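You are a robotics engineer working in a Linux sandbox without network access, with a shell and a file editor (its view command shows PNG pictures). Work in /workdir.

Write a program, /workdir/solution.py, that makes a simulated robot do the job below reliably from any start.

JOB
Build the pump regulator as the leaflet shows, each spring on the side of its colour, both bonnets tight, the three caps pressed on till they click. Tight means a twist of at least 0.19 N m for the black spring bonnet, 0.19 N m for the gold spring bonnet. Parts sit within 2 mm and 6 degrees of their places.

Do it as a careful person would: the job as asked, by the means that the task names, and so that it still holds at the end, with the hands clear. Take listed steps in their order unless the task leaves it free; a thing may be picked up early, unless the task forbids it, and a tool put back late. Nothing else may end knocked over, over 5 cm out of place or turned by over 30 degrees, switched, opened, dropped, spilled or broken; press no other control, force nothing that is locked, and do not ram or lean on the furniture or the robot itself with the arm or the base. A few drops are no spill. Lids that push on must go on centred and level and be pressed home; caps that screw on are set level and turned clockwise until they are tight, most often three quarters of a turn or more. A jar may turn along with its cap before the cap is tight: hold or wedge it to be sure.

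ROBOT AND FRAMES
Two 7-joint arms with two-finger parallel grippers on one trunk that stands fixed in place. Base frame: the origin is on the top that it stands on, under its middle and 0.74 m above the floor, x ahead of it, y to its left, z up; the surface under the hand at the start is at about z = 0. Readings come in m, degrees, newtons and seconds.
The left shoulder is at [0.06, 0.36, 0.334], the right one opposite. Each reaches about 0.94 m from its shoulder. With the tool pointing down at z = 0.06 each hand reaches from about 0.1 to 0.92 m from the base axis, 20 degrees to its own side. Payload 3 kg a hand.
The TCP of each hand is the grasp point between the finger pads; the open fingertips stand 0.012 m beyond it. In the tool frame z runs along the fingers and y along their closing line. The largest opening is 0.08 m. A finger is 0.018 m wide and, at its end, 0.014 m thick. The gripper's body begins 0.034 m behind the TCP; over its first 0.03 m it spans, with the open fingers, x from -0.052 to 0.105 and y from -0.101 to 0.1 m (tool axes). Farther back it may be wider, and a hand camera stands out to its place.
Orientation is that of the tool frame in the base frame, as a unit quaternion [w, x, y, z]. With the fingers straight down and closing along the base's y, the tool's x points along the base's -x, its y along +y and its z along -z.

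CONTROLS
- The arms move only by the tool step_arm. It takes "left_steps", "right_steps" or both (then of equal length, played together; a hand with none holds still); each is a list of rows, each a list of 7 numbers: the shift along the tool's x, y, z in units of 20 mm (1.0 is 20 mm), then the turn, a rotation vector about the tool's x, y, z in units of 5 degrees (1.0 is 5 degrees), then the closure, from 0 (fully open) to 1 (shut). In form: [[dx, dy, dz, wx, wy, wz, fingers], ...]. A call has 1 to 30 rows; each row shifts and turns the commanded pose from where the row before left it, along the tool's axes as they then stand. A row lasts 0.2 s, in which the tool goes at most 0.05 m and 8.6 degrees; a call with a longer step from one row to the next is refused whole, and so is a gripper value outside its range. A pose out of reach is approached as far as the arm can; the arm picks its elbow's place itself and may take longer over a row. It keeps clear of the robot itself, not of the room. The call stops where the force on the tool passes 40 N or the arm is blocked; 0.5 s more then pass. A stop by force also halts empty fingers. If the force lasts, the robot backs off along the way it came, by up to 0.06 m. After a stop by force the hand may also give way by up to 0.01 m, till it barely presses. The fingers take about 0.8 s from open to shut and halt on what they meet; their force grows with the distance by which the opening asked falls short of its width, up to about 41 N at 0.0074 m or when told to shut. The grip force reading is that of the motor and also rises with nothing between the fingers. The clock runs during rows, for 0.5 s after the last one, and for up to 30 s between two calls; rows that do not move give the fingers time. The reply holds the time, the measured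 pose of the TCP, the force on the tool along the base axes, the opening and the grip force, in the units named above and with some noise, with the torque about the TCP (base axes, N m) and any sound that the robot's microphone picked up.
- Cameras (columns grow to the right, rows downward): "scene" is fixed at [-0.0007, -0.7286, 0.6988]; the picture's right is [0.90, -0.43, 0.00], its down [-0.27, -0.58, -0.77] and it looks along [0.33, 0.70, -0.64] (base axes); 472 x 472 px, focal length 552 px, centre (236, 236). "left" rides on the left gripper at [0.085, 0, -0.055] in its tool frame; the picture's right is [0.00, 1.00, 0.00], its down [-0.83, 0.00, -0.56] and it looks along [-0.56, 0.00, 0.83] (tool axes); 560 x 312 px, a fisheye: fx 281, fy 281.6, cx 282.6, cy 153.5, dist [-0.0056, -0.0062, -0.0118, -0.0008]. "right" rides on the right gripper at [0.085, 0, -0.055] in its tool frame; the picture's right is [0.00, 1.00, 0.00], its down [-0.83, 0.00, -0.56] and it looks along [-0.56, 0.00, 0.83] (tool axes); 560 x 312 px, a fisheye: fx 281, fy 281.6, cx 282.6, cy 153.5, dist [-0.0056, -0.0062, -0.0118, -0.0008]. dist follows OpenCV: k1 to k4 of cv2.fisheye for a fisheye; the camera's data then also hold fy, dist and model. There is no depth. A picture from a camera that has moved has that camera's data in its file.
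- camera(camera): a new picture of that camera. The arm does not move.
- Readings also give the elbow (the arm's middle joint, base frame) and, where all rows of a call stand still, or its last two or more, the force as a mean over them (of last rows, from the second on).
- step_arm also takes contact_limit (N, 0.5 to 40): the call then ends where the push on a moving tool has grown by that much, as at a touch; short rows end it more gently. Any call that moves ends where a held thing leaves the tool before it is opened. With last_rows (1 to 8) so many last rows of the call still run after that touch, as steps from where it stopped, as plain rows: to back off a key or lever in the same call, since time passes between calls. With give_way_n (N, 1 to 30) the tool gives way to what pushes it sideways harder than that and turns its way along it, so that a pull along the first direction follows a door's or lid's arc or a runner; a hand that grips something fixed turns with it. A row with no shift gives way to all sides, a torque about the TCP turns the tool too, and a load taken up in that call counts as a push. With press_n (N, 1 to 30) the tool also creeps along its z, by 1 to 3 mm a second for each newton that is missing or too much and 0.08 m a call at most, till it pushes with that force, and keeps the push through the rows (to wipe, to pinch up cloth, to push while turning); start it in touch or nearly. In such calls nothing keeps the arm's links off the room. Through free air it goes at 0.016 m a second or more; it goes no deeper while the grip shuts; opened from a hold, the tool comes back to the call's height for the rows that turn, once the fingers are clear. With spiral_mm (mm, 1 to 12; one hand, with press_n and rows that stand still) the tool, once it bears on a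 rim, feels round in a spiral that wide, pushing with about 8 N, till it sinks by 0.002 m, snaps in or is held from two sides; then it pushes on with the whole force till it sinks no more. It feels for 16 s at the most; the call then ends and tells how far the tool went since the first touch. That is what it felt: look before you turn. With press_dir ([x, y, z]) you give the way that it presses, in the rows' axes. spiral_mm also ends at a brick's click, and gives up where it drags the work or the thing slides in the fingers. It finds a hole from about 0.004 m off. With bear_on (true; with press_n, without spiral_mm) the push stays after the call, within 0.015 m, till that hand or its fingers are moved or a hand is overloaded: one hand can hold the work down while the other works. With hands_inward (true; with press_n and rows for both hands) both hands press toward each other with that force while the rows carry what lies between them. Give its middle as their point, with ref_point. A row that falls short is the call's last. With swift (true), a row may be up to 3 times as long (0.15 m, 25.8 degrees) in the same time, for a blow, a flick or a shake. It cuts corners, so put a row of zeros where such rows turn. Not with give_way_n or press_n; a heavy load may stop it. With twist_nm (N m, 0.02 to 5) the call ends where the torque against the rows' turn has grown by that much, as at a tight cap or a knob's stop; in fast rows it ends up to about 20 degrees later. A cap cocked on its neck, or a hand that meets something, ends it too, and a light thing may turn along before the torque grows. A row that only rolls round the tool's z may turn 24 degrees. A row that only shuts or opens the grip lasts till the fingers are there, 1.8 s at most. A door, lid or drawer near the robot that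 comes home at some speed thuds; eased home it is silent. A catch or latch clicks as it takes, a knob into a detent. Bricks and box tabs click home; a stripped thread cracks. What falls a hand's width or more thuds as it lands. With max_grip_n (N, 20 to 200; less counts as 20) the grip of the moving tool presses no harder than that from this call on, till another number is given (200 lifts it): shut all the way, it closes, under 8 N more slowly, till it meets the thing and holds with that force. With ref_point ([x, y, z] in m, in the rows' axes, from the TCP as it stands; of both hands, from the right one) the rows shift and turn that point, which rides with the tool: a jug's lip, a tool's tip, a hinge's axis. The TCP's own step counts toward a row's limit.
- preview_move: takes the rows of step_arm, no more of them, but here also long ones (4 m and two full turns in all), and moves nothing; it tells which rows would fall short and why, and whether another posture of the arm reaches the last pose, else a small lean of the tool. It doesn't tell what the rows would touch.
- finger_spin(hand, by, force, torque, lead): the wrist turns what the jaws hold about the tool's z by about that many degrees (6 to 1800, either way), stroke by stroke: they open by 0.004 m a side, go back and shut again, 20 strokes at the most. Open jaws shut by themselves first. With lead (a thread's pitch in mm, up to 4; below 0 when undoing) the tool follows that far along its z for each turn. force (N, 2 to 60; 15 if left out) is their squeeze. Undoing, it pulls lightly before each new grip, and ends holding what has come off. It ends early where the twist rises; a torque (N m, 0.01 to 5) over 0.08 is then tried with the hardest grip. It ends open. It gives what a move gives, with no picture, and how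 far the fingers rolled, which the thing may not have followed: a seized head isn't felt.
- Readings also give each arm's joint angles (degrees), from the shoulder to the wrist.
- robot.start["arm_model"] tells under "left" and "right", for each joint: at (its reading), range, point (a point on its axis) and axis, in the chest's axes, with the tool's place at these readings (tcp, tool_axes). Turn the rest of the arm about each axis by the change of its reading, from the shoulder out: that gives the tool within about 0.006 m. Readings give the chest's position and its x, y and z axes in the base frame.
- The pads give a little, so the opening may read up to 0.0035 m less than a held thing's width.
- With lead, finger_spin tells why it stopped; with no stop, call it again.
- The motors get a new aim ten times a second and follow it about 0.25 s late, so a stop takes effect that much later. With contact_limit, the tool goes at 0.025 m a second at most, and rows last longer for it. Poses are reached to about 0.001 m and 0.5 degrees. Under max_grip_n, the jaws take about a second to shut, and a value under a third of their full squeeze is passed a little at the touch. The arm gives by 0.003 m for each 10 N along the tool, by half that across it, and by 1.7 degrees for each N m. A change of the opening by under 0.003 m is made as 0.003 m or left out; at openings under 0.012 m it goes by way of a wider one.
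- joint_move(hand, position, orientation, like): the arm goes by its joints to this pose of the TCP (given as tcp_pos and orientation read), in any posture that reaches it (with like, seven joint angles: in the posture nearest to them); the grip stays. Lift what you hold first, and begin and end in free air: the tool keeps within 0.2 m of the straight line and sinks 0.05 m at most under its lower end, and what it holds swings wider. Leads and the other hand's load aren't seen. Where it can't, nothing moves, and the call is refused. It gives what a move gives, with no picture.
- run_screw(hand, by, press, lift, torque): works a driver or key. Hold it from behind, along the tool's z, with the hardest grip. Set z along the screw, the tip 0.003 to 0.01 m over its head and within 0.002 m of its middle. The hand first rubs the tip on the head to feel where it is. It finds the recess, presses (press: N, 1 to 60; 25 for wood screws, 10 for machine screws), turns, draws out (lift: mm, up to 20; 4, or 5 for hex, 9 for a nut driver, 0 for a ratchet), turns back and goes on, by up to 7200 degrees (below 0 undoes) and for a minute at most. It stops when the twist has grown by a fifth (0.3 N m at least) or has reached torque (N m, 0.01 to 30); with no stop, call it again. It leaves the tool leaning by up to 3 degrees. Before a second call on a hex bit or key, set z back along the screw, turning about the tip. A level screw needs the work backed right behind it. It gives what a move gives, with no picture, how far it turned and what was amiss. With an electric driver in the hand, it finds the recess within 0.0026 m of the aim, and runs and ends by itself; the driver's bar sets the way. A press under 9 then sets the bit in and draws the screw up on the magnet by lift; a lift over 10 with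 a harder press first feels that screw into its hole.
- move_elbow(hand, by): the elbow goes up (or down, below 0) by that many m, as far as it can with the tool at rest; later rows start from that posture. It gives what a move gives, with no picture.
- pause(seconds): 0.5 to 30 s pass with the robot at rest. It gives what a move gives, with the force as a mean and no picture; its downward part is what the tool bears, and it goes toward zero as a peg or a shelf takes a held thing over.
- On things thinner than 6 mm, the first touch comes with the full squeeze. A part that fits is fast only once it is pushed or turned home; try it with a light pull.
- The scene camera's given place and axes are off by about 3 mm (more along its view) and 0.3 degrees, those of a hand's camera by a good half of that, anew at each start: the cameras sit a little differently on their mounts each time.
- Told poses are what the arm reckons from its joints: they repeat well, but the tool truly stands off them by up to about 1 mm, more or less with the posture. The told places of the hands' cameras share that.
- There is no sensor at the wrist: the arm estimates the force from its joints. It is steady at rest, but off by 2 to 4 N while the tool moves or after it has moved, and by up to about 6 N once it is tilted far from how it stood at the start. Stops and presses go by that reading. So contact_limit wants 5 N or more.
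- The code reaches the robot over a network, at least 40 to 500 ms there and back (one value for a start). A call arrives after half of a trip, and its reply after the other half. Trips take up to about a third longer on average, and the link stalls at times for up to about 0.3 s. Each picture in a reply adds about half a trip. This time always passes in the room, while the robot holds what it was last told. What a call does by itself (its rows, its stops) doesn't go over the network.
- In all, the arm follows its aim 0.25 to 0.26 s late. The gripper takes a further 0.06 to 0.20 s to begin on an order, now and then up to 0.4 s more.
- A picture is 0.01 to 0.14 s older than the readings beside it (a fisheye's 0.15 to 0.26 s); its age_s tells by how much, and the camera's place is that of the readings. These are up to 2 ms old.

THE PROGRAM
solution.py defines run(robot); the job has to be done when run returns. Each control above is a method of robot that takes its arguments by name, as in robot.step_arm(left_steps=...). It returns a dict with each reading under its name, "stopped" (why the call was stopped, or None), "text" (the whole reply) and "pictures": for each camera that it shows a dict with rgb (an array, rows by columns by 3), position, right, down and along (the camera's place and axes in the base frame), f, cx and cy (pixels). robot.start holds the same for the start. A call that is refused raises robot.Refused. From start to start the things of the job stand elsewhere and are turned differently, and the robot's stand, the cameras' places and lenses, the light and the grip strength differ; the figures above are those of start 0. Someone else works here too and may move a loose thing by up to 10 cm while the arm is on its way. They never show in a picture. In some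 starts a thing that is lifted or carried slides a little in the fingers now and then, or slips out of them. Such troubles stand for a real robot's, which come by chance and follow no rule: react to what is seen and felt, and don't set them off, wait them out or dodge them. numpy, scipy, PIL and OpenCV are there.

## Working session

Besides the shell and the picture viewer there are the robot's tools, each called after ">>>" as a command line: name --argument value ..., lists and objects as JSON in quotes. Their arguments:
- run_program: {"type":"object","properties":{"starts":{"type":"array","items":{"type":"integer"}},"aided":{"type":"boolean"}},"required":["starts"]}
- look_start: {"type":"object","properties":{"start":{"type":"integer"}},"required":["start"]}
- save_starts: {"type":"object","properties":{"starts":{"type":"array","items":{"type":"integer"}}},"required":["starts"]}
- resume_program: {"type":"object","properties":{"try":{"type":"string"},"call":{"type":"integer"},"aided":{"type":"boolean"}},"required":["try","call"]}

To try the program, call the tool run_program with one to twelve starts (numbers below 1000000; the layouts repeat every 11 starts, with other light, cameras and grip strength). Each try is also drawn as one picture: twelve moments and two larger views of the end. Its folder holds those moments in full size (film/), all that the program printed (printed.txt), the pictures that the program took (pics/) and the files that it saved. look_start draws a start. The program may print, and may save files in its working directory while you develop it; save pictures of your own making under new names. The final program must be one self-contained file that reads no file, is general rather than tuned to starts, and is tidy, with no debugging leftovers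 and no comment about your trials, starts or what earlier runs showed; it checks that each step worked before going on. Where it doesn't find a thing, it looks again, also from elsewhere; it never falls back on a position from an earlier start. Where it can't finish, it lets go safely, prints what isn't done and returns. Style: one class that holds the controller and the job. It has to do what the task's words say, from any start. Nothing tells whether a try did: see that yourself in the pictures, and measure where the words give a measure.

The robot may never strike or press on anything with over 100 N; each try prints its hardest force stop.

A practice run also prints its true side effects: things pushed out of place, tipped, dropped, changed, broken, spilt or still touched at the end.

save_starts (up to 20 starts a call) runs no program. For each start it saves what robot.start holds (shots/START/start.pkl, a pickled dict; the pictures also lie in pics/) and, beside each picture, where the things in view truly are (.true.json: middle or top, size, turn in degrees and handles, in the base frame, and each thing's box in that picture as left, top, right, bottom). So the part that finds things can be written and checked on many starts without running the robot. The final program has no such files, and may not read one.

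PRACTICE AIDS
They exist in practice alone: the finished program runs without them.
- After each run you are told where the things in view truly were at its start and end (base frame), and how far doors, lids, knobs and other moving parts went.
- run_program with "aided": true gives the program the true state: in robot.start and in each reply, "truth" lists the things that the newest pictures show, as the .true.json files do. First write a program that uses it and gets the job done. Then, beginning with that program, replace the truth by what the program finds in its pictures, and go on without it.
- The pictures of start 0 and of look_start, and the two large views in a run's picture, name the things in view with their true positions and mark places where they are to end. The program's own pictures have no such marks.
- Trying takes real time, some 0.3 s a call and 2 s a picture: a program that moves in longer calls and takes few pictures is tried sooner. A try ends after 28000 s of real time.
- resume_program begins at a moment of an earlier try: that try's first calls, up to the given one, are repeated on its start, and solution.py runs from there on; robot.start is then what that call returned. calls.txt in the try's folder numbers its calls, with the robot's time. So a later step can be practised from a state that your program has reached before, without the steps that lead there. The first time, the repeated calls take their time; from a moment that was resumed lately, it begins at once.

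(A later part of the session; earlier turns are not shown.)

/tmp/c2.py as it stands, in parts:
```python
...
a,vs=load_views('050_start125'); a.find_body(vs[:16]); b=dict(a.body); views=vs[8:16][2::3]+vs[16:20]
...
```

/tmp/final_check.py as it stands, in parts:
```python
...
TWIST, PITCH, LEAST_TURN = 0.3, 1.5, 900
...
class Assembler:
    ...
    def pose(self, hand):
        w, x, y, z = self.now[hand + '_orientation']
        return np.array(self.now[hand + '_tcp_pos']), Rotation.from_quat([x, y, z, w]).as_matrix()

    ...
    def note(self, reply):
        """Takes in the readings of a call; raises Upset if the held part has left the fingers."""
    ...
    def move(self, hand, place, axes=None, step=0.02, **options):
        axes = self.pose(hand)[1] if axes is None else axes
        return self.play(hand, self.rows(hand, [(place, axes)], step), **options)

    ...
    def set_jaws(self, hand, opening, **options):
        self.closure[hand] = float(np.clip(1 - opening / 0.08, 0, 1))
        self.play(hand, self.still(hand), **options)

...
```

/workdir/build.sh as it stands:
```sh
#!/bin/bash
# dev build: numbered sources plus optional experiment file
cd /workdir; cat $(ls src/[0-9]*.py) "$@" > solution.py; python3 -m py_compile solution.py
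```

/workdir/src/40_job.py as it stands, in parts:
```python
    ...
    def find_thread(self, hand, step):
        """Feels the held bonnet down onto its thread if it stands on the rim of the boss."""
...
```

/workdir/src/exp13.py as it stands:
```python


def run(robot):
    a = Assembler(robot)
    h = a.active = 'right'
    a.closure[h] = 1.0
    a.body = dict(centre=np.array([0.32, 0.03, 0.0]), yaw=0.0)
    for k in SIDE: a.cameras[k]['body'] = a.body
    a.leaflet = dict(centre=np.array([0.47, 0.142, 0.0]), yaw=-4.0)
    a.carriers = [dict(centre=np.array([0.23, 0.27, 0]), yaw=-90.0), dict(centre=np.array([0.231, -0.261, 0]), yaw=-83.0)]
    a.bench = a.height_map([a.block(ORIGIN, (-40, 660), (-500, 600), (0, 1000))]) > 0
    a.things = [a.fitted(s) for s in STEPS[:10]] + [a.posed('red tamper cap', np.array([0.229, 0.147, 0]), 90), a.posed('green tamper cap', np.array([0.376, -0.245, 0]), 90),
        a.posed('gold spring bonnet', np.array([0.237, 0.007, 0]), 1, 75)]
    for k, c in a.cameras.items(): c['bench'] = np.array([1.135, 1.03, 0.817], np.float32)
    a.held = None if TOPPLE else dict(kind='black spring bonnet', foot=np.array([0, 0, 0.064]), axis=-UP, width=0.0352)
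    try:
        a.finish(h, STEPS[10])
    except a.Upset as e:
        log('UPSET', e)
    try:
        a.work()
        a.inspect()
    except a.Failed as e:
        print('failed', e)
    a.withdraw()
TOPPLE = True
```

```bash
cd /workdir && sed -E 's/F \[.*\] w /w /' runs/061_start162/log.txt | grep -v preview | cut -c1-170 | head -90
```

```text
   spin 720.0 [0.3209 0.0778 0.1396] w 0.0536 0.1 None t 995.0
   spin 720.0 [0.3213 0.0776 0.1366] w 0.0536 0.0 None t 1045.7
   spin 41.0 [0.322  0.0777 0.1366] w 0.0532 0.0 the twist at the wrist rose to the torque asked for t 1061.1
   twist [0.3221 0.0777 0.1366] w 0.0344 20.0 stopped in row 4 (right hand): the torque grew by the amount asked; the commanded pose is now the measured one t 1064.5
===== gold spring bonnet -1 1068.4
  try 13.0 right [0.2356 0.0017 0.0409] [-15.   0.   0.] 0.08
chosen after 0
travel right [0.2356 0.0017 0.1009] [-15.   0.   0.] top 0.176 miss 0.0008 None [39.7, 5.3, 23.1, 155.8, -6.3, 19.2, 83.8]
  [pic 1 view_from_above t=1072.6]
   confirm gold spring bonnet fit 0.95 seen 0.93 edges 0.64 [ 0.1 -2.7  0. ]
         truth gold spring bonnet lying [0.2371 0.0043 0.0194] err [ 0.1 -2.7  0.4] tilt 89 age 0
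   flip 0.64 0.5
   arrived 0.028 [ 0.5 -0.5 -0.6]
  [pic 2 pick t=1077.9]
   confirm gold spring bonnet fit 0.95 seen 0.94 edges 0.61 [0.1 0.6 0. ]
         truth gold spring bonnet lying [0.2372 0.0049 0.0194] err [ 0.2 -2.1  0.4] tilt 89 age 0
   flip 0.61 0.48
   arrived 0.0 [-0.2  0.2 -0. ]
   shut [ 0.2356 -0.0003  0.0412] w 0.072 20.2 None t 1081.8
  try 1.7 right [0.1796 0.1022 0.0412] [60.  0.  0.] 0.08
chosen after 32
travel right [0.1796 0.1022 0.0762] [60.  0.  0.] top 0.102 miss 0.0009 None [42.4, 20.7, 29.4, 140.1, -25.8, 24.0, 34.2]
   elbow [56.0, 18.5, 17.3, 140.8, -15.0, 22.2, 26.5] 1095.9
   arrived 0.01 [-0.2 -0.4  0.6]
   arrived -0.006 [-0.1 -0.5  5.9]
   set down -0.1 [0.1795 0.1017 0.0411] w 0.072 20.2 stopped in row 10 (right hand): the force on the tool changed by as much as was asked; the commanded pose now lies on
  try 0.1 right [0.1619 0.112  0.0197] [150. -39.   0.] 0.063
chosen after 0
travel right [0.1619 0.112  0.0797] [150. -39.   0.] top 0.135 miss 0.0002 None [63.4, 28.2, 25.2, 124.3, -51.9, 64.7, -24.4]
   elbow [80.0, 25.6, 7.9, 125.3, -44.6, 59.4, -28.7] 1111.6
  [pic 3 view_from_above t=1112.7]
   confirm gold spring bonnet fit 0.96 seen 0.94 edges 0.66 [3.5 2.2 0. ]
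         truth gold spring bonnet lying [0.1785 0.1066 0.0194] err [ 3.5  0.6 -0.6] tilt 89 age 0
   flip 0.66 0.56
UPSET the part lies a little otherwise
  try 0.1 right [0.1654 0.1142 0.0197] [150. -39.   0.] 0.063
chosen after 0
travel right [0.1654 0.1142 0.0797] [150. -39.   0.] top 0.135 miss 0.0012 None [79.0, 26.3, 8.7, 124.3, -45.0, 60.1, -28.9]
  [pic 4 view_from_above t=1116.7]
   confirm gold spring bonnet fit 0.96 seen 0.93 edges 0.64 [0. 0. 0.]
         truth gold spring bonnet lying [0.1785 0.1067 0.0194] err [ 3.5  0.7 -0.6] tilt 89 age 0
   flip 0.64 0.47
   arrived 0.028 [ 0.  -0.1  0.2]
  [pic 5 pick t=1120.2]
   confirm gold spring bonnet fit 0.96 seen 0.94 edges 0.62 [-0.4  0.1  0. ]
         truth gold spring bonnet lying [0.1781 0.1067 0.0194] err [ 3.1  0.7 -0.6] tilt 89 age 0
   flip 0.62 0.44
   arrived 0.0 [ 0.   0.3 -0.5]
   shut [0.1652 0.1139 0.0194] w 0.0388 20.0 None t 1123.9
  try 2.7 right [0.3148 0.2099 0.0567] [210.  50.   0.] 0.0548
chosen after 1
travel right [0.3148 0.2099 0.0917] [-150.   50.    0.] top 0.153 miss 0.0013 None [44.1, 66.5, 26.3, 56.2, 2.0, 103.4, -145.3]
   elbow [50.2, 64.3, 14.9, 56.2, 10.9, 103.9, -149.5] 1134.1
   arrived 0.01 [-1.3  0.4 -0.3]
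   arrived -0.006 [-0.5 -0.7  5.3]
   set down -0.7 [0.3143 0.2092 0.056 ] w 0.0384 20.6 stopped in row 10 (right hand): the force on the tool changed by as much as was asked; the commanded pose now lies o
  try 0.0 right [0.3146 0.2094 0.064 ] [30  0  0] 0.055
chosen after 0
travel right [0.3146 0.2094 0.124 ] [30.  0.  0.] top 0.161 miss 0.001 None [90.7, 31.9, -26.1, 110.4, 20.1, 42.1, 23.1]
   elbow [79.4, 29.7, -14.1, 110.9, 10.4, 40.6, 29.2] 1150.6
  [pic 6 view_from_above t=1152.8]
   confirm gold spring bonnet fit 0.86 seen 0.77 edges 0.78 [-1.1 -2.8  0. ]
         truth gold spring bonnet upright [0.3135 0.2066 0.042 ] err [ 1.5 -2.4  0. ] tilt 0 age 0
UPSET the part lies a little otherwise
  try 0.0 right [0.3135 0.2066 0.064 ] [40  0  0] 0.055
chosen after 0
travel right [0.3135 0.2066 0.124 ] [40.  0.  0.] top 0.124 miss 0.0009 None [76.6, 29.1, -11.2, 111.1, 8.9, 40.7, 20.0]
  [pic 7 view_from_above t=1158.8]
   confirm gold spring bonnet fit 0.85 seen 0.76 edges 0.79 [0.5 0.1 0. ]
         truth gold spring bonnet upright [0.314  0.2066 0.042 ] err [ 2.  -2.4  0. ] tilt 0 age 0
   arrived 0.028 [0.1 0.7 0.2]
  [pic 8 pick t=1164.2]
   confirm gold spring bonnet fit 0.87 seen 0.79 edges 0.64 [-0.  -0.1  0. ]
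         truth gold spring bonnet upright [0.3139 0.2065 0.042 ] err [ 1.9 -2.5  0. ] tilt 0 age 0
   arrived 0.0 [0.7 0.1 0.4]
   shut [0.3145 0.2067 0.0642] w 0.0392 20.3 None t 1168.3
  try 0.0 right [ 0.3206 -0.018   0.1992] [0. 0. 0.] 0.051199999999999996
chosen after 0
travel right [ 0.3206 -0.018   0.2242] [-0.  0.  0.] top 0.239 miss 0.0014 None [73.9, -11.3, -21.6, 148.0, -6.1, 42.9, 56.9]
  [pic 9 present t=1175.5]
   sits gold spring bonnet 0.68 [ 0.  -2.4  1.5] w 0.0392 0.0392
         truth gold spring bonnet upright [ 0.3208 -0.0172  0.2029] err [-1.2 -0.2 -0.1] tilt 0 age 0
   shows spring guide 0.6 [np.float64(0.77)]
   peck (0, 0) sunk 58.6 of 51.0 [ 0.32   -0.0184  0.1376] w 0.0392 19.7 stopped in row 4 (right hand): the force on the tool changed by as much as was asked; the command
   spin 720.0 [ 0.3208 -0.0184  0.1342] w 0.06 0.0 None t 1238.3
   spin 682.0 [ 0.3212 -0.0177  0.1318] w 0.0592 0.1 the twist at the wrist rose to the torque asked for t 1297.4
   twist [ 0.3212 -0.0177  0.1318] w 0.0384 20.5 stopped in row 3 (right hand): the torque grew by the amount asked; the commanded pose is now the measured one t 1299.8
===== red tamper cap 1 1303.5
  try 0.0 right [0.229 0.147 0.017] [0 0 0] 0.037000000000000005
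chosen after 0
```

```bash
cd /workdir && python3 - <<'E'
p='/workdir/src/exp13.py'
s=open(p).read()
s=s.replace("    try:\n        a.finish", "    if TOPPLE:\n        at, tool = a.pose(h)\n        a.move(h, at + [0.0015, 0, 0.001], tool, 0.002)\n    try:\n        a.finish")
open(p,'w').write(s)
E
./build.sh src/exp13.py
```

```text
(no output)
```

>>> resume_program --try "057_start162" --call 553 --aided true

```text
start 162: the program ran to its end; ended at 1428 s after 159 calls; force stops 0; side effects: none; picture: runs/062_start162/film.png
truly, at the start (base frame, m): pressure spool middle [0.225, -0.211, 0.033], turned -83.0 degrees; spring seat middle [0.376, 0.257, 0.008], turned 117.0 degrees; red regulator spring middle [0.345, -0.161, 0.018], turned 70.0 degrees; spring guide middle [0.357, -0.355, 0.011], turned 172.0 degrees; flow spool middle [0.316, 0.276, 0.027], turned -5.0 degrees; spring seat middle [0.399, 0.053, 0.008], turned 66.0 degrees; green regulator spring middle [0.335, 0.159, 0.018], turned 35.0 degrees; black spring bonnet middle [0.399, 0.134, 0.017], turned -104.0 degrees; red tamper cap middle [0.229, 0.147, 0.009], turned -116.0 degrees; gold spring bonnet middle [0.237, 0.007, 0.019], turned -105.0 degrees; green tamper cap middle [0.376, -0.245, 0.009], turned -94.0 degrees; jet cap middle [0.171, -0.02, 0.012], turned 14.0 degrees; regulator leaflet middle [0.567, 0.135, 0.133], turned -94.0 degrees; left spool carrier middle [0.231, -0.261, 0.009], turned -83.0 degrees
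truly, at the end (base frame, m): black spring bonnet middle [0.32, 0.078, 0.109], turned 98.0 degrees; red tamper cap middle [0.32, 0.078, 0.148], turned -117.0 degrees; gold spring bonnet middle [0.32, -0.018, 0.109], turned 12.0 degrees; green tamper cap middle [0.32, -0.018, 0.148], turned -100.0 degrees; jet cap middle [0.32, 0.03, 0.071], turned 173.0 degrees; valve coil middle [0.364, -0.86, 0.022], turned -90.0 degrees; valve coil middle [0.364, -0.935, 0.022], turned -90.0 degrees
```

```bash
cd /workdir && sed -E 's/F \[.*\] w /w /' runs/062_start162/log.txt | grep -vE 'preview|^travel|^chosen|arrived|flip|  try ' | cut -c1-170 | head -150
```

```text
   spin 720.0 [0.3206 0.0777 0.1392] w 0.0532 0.1 None t 995.9
   spin 720.0 [0.321  0.0779 0.1366] w 0.052 0.0 None t 1047.0
   spin 11.0 [0.3212 0.0778 0.1364] w 0.0524 0.1 the twist at the wrist rose to the torque asked for t 1060.2
   twist [0.321  0.0778 0.1364] w 0.0344 19.8 stopped in row 3 (right hand): the torque grew by the amount asked; the commanded pose is now the measured one t 1063.3
===== gold spring bonnet -1 1066.9
  [pic 1 view_from_above t=1070.8]
   confirm gold spring bonnet fit 0.95 seen 0.93 edges 0.65 [ 0.  -2.8  0. ]
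         truth gold spring bonnet lying [0.237  0.0042 0.0194] err [ 0.  -2.8  0.4] tilt 89 age 0
  [pic 2 pick t=1076.1]
   confirm gold spring bonnet fit 0.95 seen 0.94 edges 0.6 [0.  0.7 0. ]
         truth gold spring bonnet lying [0.237  0.0049 0.0194] err [ 0.  -2.1  0.4] tilt 89 age 0
   shut [ 0.2359 -0.0004  0.0415] w 0.072 19.9 None t 1080.0
   elbow [67.8, 17.5, 6.8, 141.4, -5.0, 21.2, 19.1] 1094.4
   set down 4.1 [0.18   0.103  0.0456] w 0.072 19.8 stopped in row 3 (right hand): the force on the tool changed by as much as was asked; the commanded pose now lies on t
  [pic 3 view_from_above t=1110.5]
   confirm gold spring bonnet fit 0.96 seen 0.94 edges 0.64 [4.1 4.1 0. ]
         truth gold spring bonnet lying [0.1792 0.1094 0.0194] err [ 3.2  0.4 -0.6] tilt 89 age 0
UPSET the part lies a little otherwise
  [pic 4 view_from_above t=1114.5]
   confirm gold spring bonnet fit 0.96 seen 0.94 edges 0.64 [-0.2  0.2  0. ]
         truth gold spring bonnet lying [0.1789 0.1095 0.0194] err [ 2.9  0.5 -0.6] tilt 89 age 0
  [pic 5 pick t=1119.8]
   confirm gold spring bonnet fit 0.96 seen 0.94 edges 0.61 [-0.2 -0.1  0. ]
         truth gold spring bonnet lying [0.1787 0.1095 0.0194] err [ 2.7  0.5 -0.6] tilt 89 age 0
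   shut [0.1654 0.1174 0.0198] w 0.0384 20.0 None t 1124.0
   elbow [45.7, 65.4, 22.8, 56.8, 4.9, 102.9, -146.7] 1133.9
   set down -1.2 [0.3157 0.2097 0.0563] w 0.0384 19.8 stopped in row 10 (right hand): the force on the tool changed by as much as was asked; the commanded pose now lies o
  [pic 6 view_from_above t=1151.5]
   confirm gold spring bonnet fit 0.86 seen 0.77 edges 0.79 [ 0.2 -2.4  0. ]
         truth gold spring bonnet upright [0.3159 0.2071 0.042 ] err [ 0.9 -2.9  0. ] tilt 0 age 0
  [pic 7 pick t=1156.1]
   confirm gold spring bonnet fit 0.86 seen 0.79 edges 0.64 [-0.1 -0.1  0. ]
         truth gold spring bonnet upright [0.3158 0.207  0.042 ] err [ 0.8 -3.   0. ] tilt 0 age 0
   shut [0.316  0.207  0.0638] w 0.0384 19.8 None t 1159.6
   elbow [81.7, -12.1, -29.6, 148.5, -8.3, 42.3, 58.7] 1167.0
  [pic 8 present t=1168.2]
   sits gold spring bonnet 0.67 [ 0.  -1.8  1.5] w 0.0384 0.0384
         truth gold spring bonnet upright [ 0.3198 -0.0179  0.201 ] err [-1.2 -0.9  0. ] tilt 0 age 0
   shows spring guide 0.6 [np.float64(0.73)]
   peck (0, 0) sunk 18.2 of 51.0 [ 0.3204 -0.0186  0.1776] w 0.0384 20.2 stopped in row 13 (right hand): the force on the tool changed by as much as was asked; the comman
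   peck (-1.3, 0) sunk 55.1 of 51.0 [ 0.3218 -0.0184  0.1407] w 0.0384 19.8 stopped in row 3 (right hand): the force on the tool changed by as much as was asked; the comm
   THREAD from [ 0.3218 -0.0184  0.1407] [ 0.3194 -0.0182  0.1374] w 0.0384 20.0 stopped in row 2 (right hand): it sank and bears again, or is held from two sides; the co
   spin 720.0 [ 0.321  -0.0182  0.1342] w 0.0584 0.0 None t 1240.8
   spin 676.0 [ 0.3208 -0.0183  0.1313] w 0.0588 0.0 the twist at the wrist rose to the torque asked for t 1300.8
   twist [ 0.3208 -0.0183  0.1313] w 0.0388 20.0 stopped in row 3 (right hand): the torque grew by the amount asked; the commanded pose is now the measured one t 1303.1
===== red tamper cap 1 1306.7
  [pic 9 view_from_above t=1312.2]
   rivals 0.9 [0.54, 0.39, 0.9, 0.74]
   confirm red tamper cap fit 0.98 seen 0.98 edges 0.9 [-0.  -2.9  0. ]
         truth red tamper cap upright [0.229  0.1441 0.009 ] err [-0.  -2.9  0. ] tilt 0 age 0
   hollow -1.41
  [pic 10 pick t=1317.6]
   rivals 0.86 [0.37, 0.4, 0.86, 0.68]
   confirm red tamper cap fit 0.96 seen 0.97 edges 0.86 [-0.2 -0.   0. ]
         truth red tamper cap upright [0.2288 0.1441 0.009 ] err [-0.2 -2.9  0. ] tilt 0 age 0
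   hollow -2.9
   shut [0.2291 0.1438 0.0164] w 0.0204 20.3 None t 1321.1
  [pic 11 present t=1327.0]
   sits red tamper cap 0.87 [-0.  -2.5 -0.4] w 0.0204 0.0204
         truth red tamper cap upright [0.3191 0.0782 0.1883] err [-0.9  0.2  0.3] tilt 0 age 0
   peck (0, 0) sunk 1.4 of 6.5 [0.3205 0.0784 0.166 ] w 0.0204 20.2 stopped in row 5 (right hand): the force on the tool changed by as much as was asked; the commanded po
   spiral sunk 10.7 [0.3203 0.0774 0.1567] w 0.0204 19.8 stopped in row 2 (right hand): it sank and bears again, or is held from two sides; the commanded pose is now the 
    ['the right tool went since the first touch: [-0.0005, -0.001, -0.009]', 'stopped in row 2 (right hand): it sank and bears again, or is held from two sides; the comma
   seated [-0.1 -0.5 -0.7]
   press 16 [0.3204 0.0782 0.1547] w 0.02 19.9 None t 1336.9
   heard snap
   press 23 [0.32   0.0778 0.1535] w 0.02 19.5 None t 1339.1
   eased [0.32   0.0778 0.1536] w 0.02 19.9 None t 1341.0
===== green tamper cap -1 1344.9
swing right [-77.8, -13.7, -1.3, 126.6, -0.1, 67.1, -33.9] None 1354.1
swing left [-11.4, -29.5, -0.4, 143.8, -0.3, 65.6, -11.5] None 1356.9
  [pic 12 view_from_above t=1366.5]
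   rivals 0.89 [0.6, 0.28, 0.89, 0.49]
   confirm green tamper cap fit 0.94 seen 0.97 edges 0.89 [-0.8 -0.9  0. ]
         truth green tamper cap upright [ 0.3752 -0.2459  0.009 ] err [-0.8 -0.9  0. ] tilt 0 age 0
   hollow -1.66
  [pic 13 pick t=1373.4]
   rivals 0.77 [0.37, 0.32, 0.77, 0.44]
   confirm green tamper cap fit 0.9 seen 0.97 edges 0.77 [-0.3 -0.1  0. ]
         truth green tamper cap upright [ 0.3749 -0.246   0.009 ] err [-1.1 -1.   0. ] tilt 0 age 0
   hollow -3.1
   shut [ 0.3746 -0.2465  0.0162] w 0.024 20.1 None t 1377.2
   elbow [25.0, -2.9, 30.5, 144.4, 2.5, 38.1, 53.3] 1384.0
  [pic 14 present t=1385.2]
   sits green tamper cap 0.85 [-0.  -1.2 -0.9] w 0.024 0.024
         truth green tamper cap upright [ 0.3209 -0.0173  0.1884] err [-2.1 -0.3 -0.6] tilt 0 age 0
   peck (0, 0) sunk 1.3 of 6.5 [ 0.3196 -0.0177  0.1659] w 0.024 20.3 stopped in row 5 (left hand): the force on the tool changed by as much as was asked; the commanded p
   spiral sunk 10.7 [ 0.3189 -0.0179  0.1565] w 0.024 20.1 stopped in row 2 (left hand): it sank and bears again, or is held from two sides; the commanded pose is now the
    ['the left tool went since the first touch: [-0.0008, 0.0001, -0.009]', 'stopped in row 2 (left hand): it sank and bears again, or is held from two sides; the command
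   seated [-0.8  0.  -0.7]
   press 16 [ 0.3188 -0.0184  0.1557] w 0.024 20.4 None t 1395.8
   press 23 [ 0.3195 -0.0185  0.1517] w 0.024 20.3 None t 1398.2
   eased [ 0.3194 -0.0184  0.1518] w 0.024 20.1 None t 1400.1
   on top -0.1 [ 0.3204 -0.0183  0.1709] w 0.0 15.0 stopped in row 6 (left hand): the force on the tool changed by as much as was asked; the commanded pose now lies on th
   heard snap
   press 23 [ 0.3203 -0.0186  0.1697] w 0.0 14.6 None t 1410.4
   eased [ 0.3203 -0.0186  0.1698] w 0.0 14.7 None t 1412.2
  [pic 15 views_from t=1420.9]
   shows jet cap 0.89 [np.float64(0.81)]
   shows black spring bonnet 0.51 [np.float64(0.67)]
   shows gold spring bonnet 0.63 [np.float64(0.61)]
   shows red tamper cap 0.87 [np.float64(0.86)]
   shows green tamper cap 0.87 [np.float64(0.85)]
swing left [-78.2, -13.8, -0.9, 126.7, -0.2, 67.1, -34.2] None 1427.9
```

```bash
cd /workdir && python3 - <<'E'
p='/workdir/src/exp13.py'
s=open(p).read()
s=s.replace("a.move(h, at + [0.0015, 0, 0.001], tool, 0.002)", """a.move(h, at + [0.0, 0, 0.012], tool, 0.002)
        a.move(h, at + [0.014, 0, 0.012], tool, 0.002)
        a.set_jaws(h, 0.075)
        robot.pause(seconds=2)
        real, calls = a.screw_down, []
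        def fake(hand, step):
            calls.append(1)
            if len(calls) == 1:
                a.turned = 30.0
                return False
            if step.side == -1 and calls.count(2) == 0:
                calls.append(2)
                a.find_thread(hand, step); a.held = None
                a.note(robot.finger_spin(hand=hand, by=300, force=30, torque=TWIST, lead=PITCH))
                a.turned += a.now['fingers rolled']
                return False
            return real(hand, step)
        a.screw_down = fake""")
open(p,'w').write(s)
E
./build.sh src/exp13.py
```

```text
(no output)
```

>>> resume_program --try "057_start162" --call 553 --aided true

```text
start 162: the program ran to its end; ended at 1505 s after 209 calls; force stops 1, the hardest at 106 N; side effects: none; picture: runs/063_start162/film.png
truly, at the start (base frame, m): pressure spool middle [0.225, -0.211, 0.033], turned -83.0 degrees; spring seat middle [0.376, 0.257, 0.008], turned 117.0 degrees; red regulator spring middle [0.345, -0.161, 0.018], turned 70.0 degrees; spring guide middle [0.357, -0.355, 0.011], turned 172.0 degrees; flow spool middle [0.316, 0.276, 0.027], turned -5.0 degrees; spring seat middle [0.399, 0.053, 0.008], turned 66.0 degrees; green regulator spring middle [0.335, 0.159, 0.018], turned 35.0 degrees; black spring bonnet middle [0.399, 0.134, 0.017], turned -104.0 degrees; red tamper cap middle [0.229, 0.147, 0.009], turned -116.0 degrees; gold spring bonnet middle [0.237, 0.007, 0.019], turned -105.0 degrees; green tamper cap middle [0.376, -0.245, 0.009], turned -94.0 degrees; jet cap middle [0.171, -0.02, 0.012], turned 14.0 degrees; regulator leaflet middle [0.567, 0.135, 0.133], turned -94.0 degrees; left spool carrier middle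 [0.231, -0.261, 0.009], turned -83.0 degrees
truly, at the end (base frame, m): black spring bonnet middle [0.32, 0.078, 0.109], turned 136.0 degrees; red tamper cap middle [0.32, 0.078, 0.148], turned -118.0 degrees; gold spring bonnet middle [0.32, -0.018, 0.109], turned -10.0 degrees; green tamper cap middle [0.32, -0.018, 0.148], turned -97.0 degrees; jet cap middle [0.32, 0.03, 0.071], turned 173.0 degrees; valve coil middle [0.364, -0.86, 0.022], turned -90.0 degrees; valve coil middle [0.364, -0.935, 0.022], turned -90.0 degrees
```

```bash
cd /workdir && sed -E 's/F \[.*\] w /w /' runs/063_start162/log.txt | grep -vE 'preview|^travel|^chosen|arrived|flip|  try |\[pic|elbow|rivals|hollow' | cut -c1-150 | head -120
```

```text
   shows black spring bonnet 0.55 [np.float64(0.93)]
UPSET the bonnet is not tight yet
===== black spring bonnet 1 957.8
swing right [-11.2, -29.5, -0.5, 143.7, -0.3, 65.8, -11.6] None 964.7
   spin 720.0 [0.3204 0.0776 0.1319] w 0.054 0.0 None t 1028.2
   spin 720.0 [0.3209 0.0772 0.1298] w 0.0536 0.1 None t 1079.2
   spin 1.0 [0.3207 0.0777 0.1297] w 0.0532 0.1 the twist at the wrist rose to the torque asked for t 1091.7
   twist [0.3206 0.0777 0.1297] w 0.0344 19.7 stopped in row 4 (right hand): the torque grew by the amount asked; the commanded pose is now the measur
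===== gold spring bonnet -1 1098.3
   confirm gold spring bonnet fit 0.95 seen 0.93 edges 0.65 [ 0.4 -2.7  0. ]
         truth gold spring bonnet lying [0.2374 0.0043 0.0194] err [ 0.4 -2.7  0.4] tilt 89 age 0
   confirm gold spring bonnet fit 0.95 seen 0.93 edges 0.6 [-0.4  0.6  0. ]
         truth gold spring bonnet lying [0.237  0.0049 0.0194] err [ 0.  -2.1  0.4] tilt 89 age 0
   shut [ 0.2359 -0.0008  0.0408] w 0.072 19.8 None t 1111.7
   set down 0.2 [0.1806 0.1026 0.041 ] w 0.072 20.1 stopped in row 9 (right hand): the force on the tool changed by as much as was asked; the commande
   confirm gold spring bonnet fit 0.95 seen 0.94 edges 0.62 [ 0.1 -1.6  0. ]
         truth gold spring bonnet lying [0.1755 0.1036 0.0194] err [2.5 1.6 0.4] tilt 89 age 0
   confirm gold spring bonnet fit 0.95 seen 0.94 edges 0.61 [-0.1 -0.1  0. ]
         truth gold spring bonnet lying [0.1753 0.1035 0.0194] err [2.3 1.5 0.4] tilt 89 age 0
   shut [0.1626 0.1113 0.0195] w 0.0384 20.5 None t 1150.3
   set down -2.4 [0.3153 0.2099 0.0546] w 0.0384 20.3 stopped in row 11 (right hand): the force on the tool changed by as much as was asked; the comma
   confirm gold spring bonnet fit 0.86 seen 0.77 edges 0.78 [ 0.4 -2.5  0. ]
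         truth gold spring bonnet upright [0.3159 0.2073 0.042 ] err [ 0.9 -2.7  0. ] tilt 0 age 0
   confirm gold spring bonnet fit 0.86 seen 0.79 edges 0.65 [-0.1 -0.1  0. ]
         truth gold spring bonnet upright [0.3158 0.2072 0.042 ] err [ 0.8 -2.8  0. ] tilt 0 age 0
   shut [0.316  0.2065 0.0641] w 0.0384 20.1 None t 1188.8
   sits gold spring bonnet 0.68 [ 0.  -2.4  1.6] w 0.0384 0.0384
         truth gold spring bonnet upright [ 0.3199 -0.0181  0.2017] err [-1.1 -0.1 -0.3] tilt 0 age 0
   shows spring guide 0.56 [np.float64(0.73)]
   peck (0, 0) sunk 58.9 of 51.0 [ 0.3196 -0.0183  0.1372] w 0.0384 19.7 stopped in row 3 (right hand): the force on the tool changed by as much as wa
   shows gold spring bonnet 0.48 [np.float64(0.68)]
UPSET the bonnet is not tight yet
swing right [-11.5, -29.6, -0.4, 143.8, -0.3, 65.7, -11.6] None 1246.9
swing right [-78.0, -13.7, -1.0, 126.6, -0.5, 67.3, -33.7] None 1251.6
swing left [-11.3, -29.5, -0.5, 143.7, -0.2, 65.7, -11.7] None 1254.3
   spin 601.0 [ 0.3199 -0.0175  0.1309] w 0.0388 19.6 the force on the tool passed its limit at 106 N (the readings are from after the stop); the comm
   CLINGS [ 0.3256 -0.0152  0.1311] w 0.0512 0.0 stopped in row 3 (left hand): the force on the tool changed by as much as was asked; the commanded po
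   CLINGS [ 0.3253 -0.0153  0.1311] w 0.0504 0.0 stopped in row 2 (left hand): the force on the tool changed by as much as was asked; the commanded po
   shows gold spring bonnet 0.45 [np.float64(0.67)]
UPSET the bonnet is not tight yet
swing left [-11.7, -29.4, -0.3, 143.7, -0.1, 65.7, -11.8] None 1325.1
   spin 524.0 [ 0.3205 -0.0176  0.1325] w 0.0592 0.0 the twist at the wrist rose to the torque asked for t 1373.3
   twist [ 0.3205 -0.0175  0.1324] w 0.0392 19.8 stopped in row 3 (left hand): the torque grew by the amount asked; the commanded pose is now the meas
===== red tamper cap 1 1380.1
swing left [-78.3, -13.9, -0.7, 126.8, -0.2, 67.0, -34.2] None 1389.3
swing right [-11.5, -29.7, -0.3, 144.0, -0.3, 65.5, -11.5] None 1392.1
   confirm red tamper cap fit 0.98 seen 0.98 edges 0.91 [ 0.2 -2.9  0. ]
         truth red tamper cap upright [0.2292 0.1441 0.009 ] err [ 0.2 -2.9  0. ] tilt 0 age 0
   confirm red tamper cap fit 0.96 seen 0.98 edges 0.83 [-0.3  0.1  0. ]
         truth red tamper cap upright [0.2289 0.1441 0.009 ] err [-0.1 -2.9  0. ] tilt 0 age 0
   shut [0.2286 0.144  0.0168] w 0.02 20.2 None t 1411.0
   sits red tamper cap 0.87 [-0.  -2.2 -0.6] w 0.02 0.02
         truth red tamper cap upright [0.3202 0.0774 0.1885] err [ 0.2 -0.6 -0.5] tilt 0 age 0
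   peck (0, 0) sunk 1.7 of 6.5 [0.3199 0.0781 0.1661] w 0.02 20.3 stopped in row 5 (right hand): the force on the tool changed by as much as was asked
   spiral sunk 10.4 [0.3194 0.0772 0.1574] w 0.02 20.4 stopped in row 2 (right hand): it sank and bears again, or is held from two sides; the commande
    ['the right tool went since the first touch: [-0.0004, -0.0008, 0.0001]', 'stops so far: 1, the hardest at 106 N', 'stopped in row 2 (right hand):
   seated [-0.3 -0.7 -0.4]
   press 16 [0.3201 0.0778 0.1556] w 0.02 20.6 None t 1428.9
   heard snap
   press 23 [0.3196 0.0778 0.1537] w 0.02 19.8 None t 1431.2
   eased [0.3196 0.0777 0.1537] w 0.02 20.5 None t 1433.1
===== green tamper cap -1 1437.2
swing right [-78.2, -13.8, -1.0, 126.7, -0.1, 67.1, -34.1] None 1446.3
swing left [-11.5, -29.5, -0.3, 143.8, -0.4, 65.5, -11.4] None 1449.8
   confirm green tamper cap fit 0.95 seen 0.97 edges 0.89 [-0.4 -0.8  0. ]
         truth green tamper cap upright [ 0.3756 -0.2458  0.009 ] err [-0.4 -0.8  0. ] tilt 0 age 0
   confirm green tamper cap fit 0.9 seen 0.97 edges 0.71 [-0.3 -0.1  0. ]
         truth green tamper cap upright [ 0.3753 -0.246   0.009 ] err [-0.7 -1.   0. ] tilt 0 age 0
   shut [ 0.3754 -0.2463  0.0169] w 0.024 19.9 None t 1469.0
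   sits green tamper cap 0.85 [-0.  -1.2 -1.6] w 0.024 0.024
         truth green tamper cap upright [ 0.32   -0.0183  0.1881] err [-1.  -0.3  0.1] tilt 0 age 0
   peck (0, 0) sunk 3.5 of 6.5 [ 0.3198 -0.0179  0.166 ] w 0.024 20.5 stopped in row 6 (left hand): the force on the tool changed by as much as was as
   spiral sunk 11.9 [ 0.3194 -0.0179  0.1576] w 0.024 20.5 stopped in row 2 (left hand): it sank and bears again, or is held from two sides; the comma
    ['the left tool went since the first touch: [-0.0001, 0.0001, -0.0082]', 'stops so far: 1, the hardest at 106 N', 'stopped in row 2 (left hand): i
   seated [-0.7  0.1 -1.9]
   press 16 [ 0.3195 -0.0185  0.1568] w 0.024 20.0 None t 1486.0
   heard snap
   press 23 [ 0.32   -0.018   0.1535] w 0.024 19.3 None t 1488.3
   eased [ 0.32   -0.0179  0.1536] w 0.024 20.0 None t 1490.2
   shows jet cap 0.88 [np.float64(0.82)]
   shows black spring bonnet 0.51 [np.float64(0.67)]
   shows gold spring bonnet 0.62 [np.float64(0.61)]
   shows red tamper cap 0.86 [np.float64(0.86)]
   shows green tamper cap 0.87 [np.float64(0.85)]
swing left [-78.1, -13.7, -1.0, 126.6, -0.1, 67.3, -34.2] None 1504.6
```

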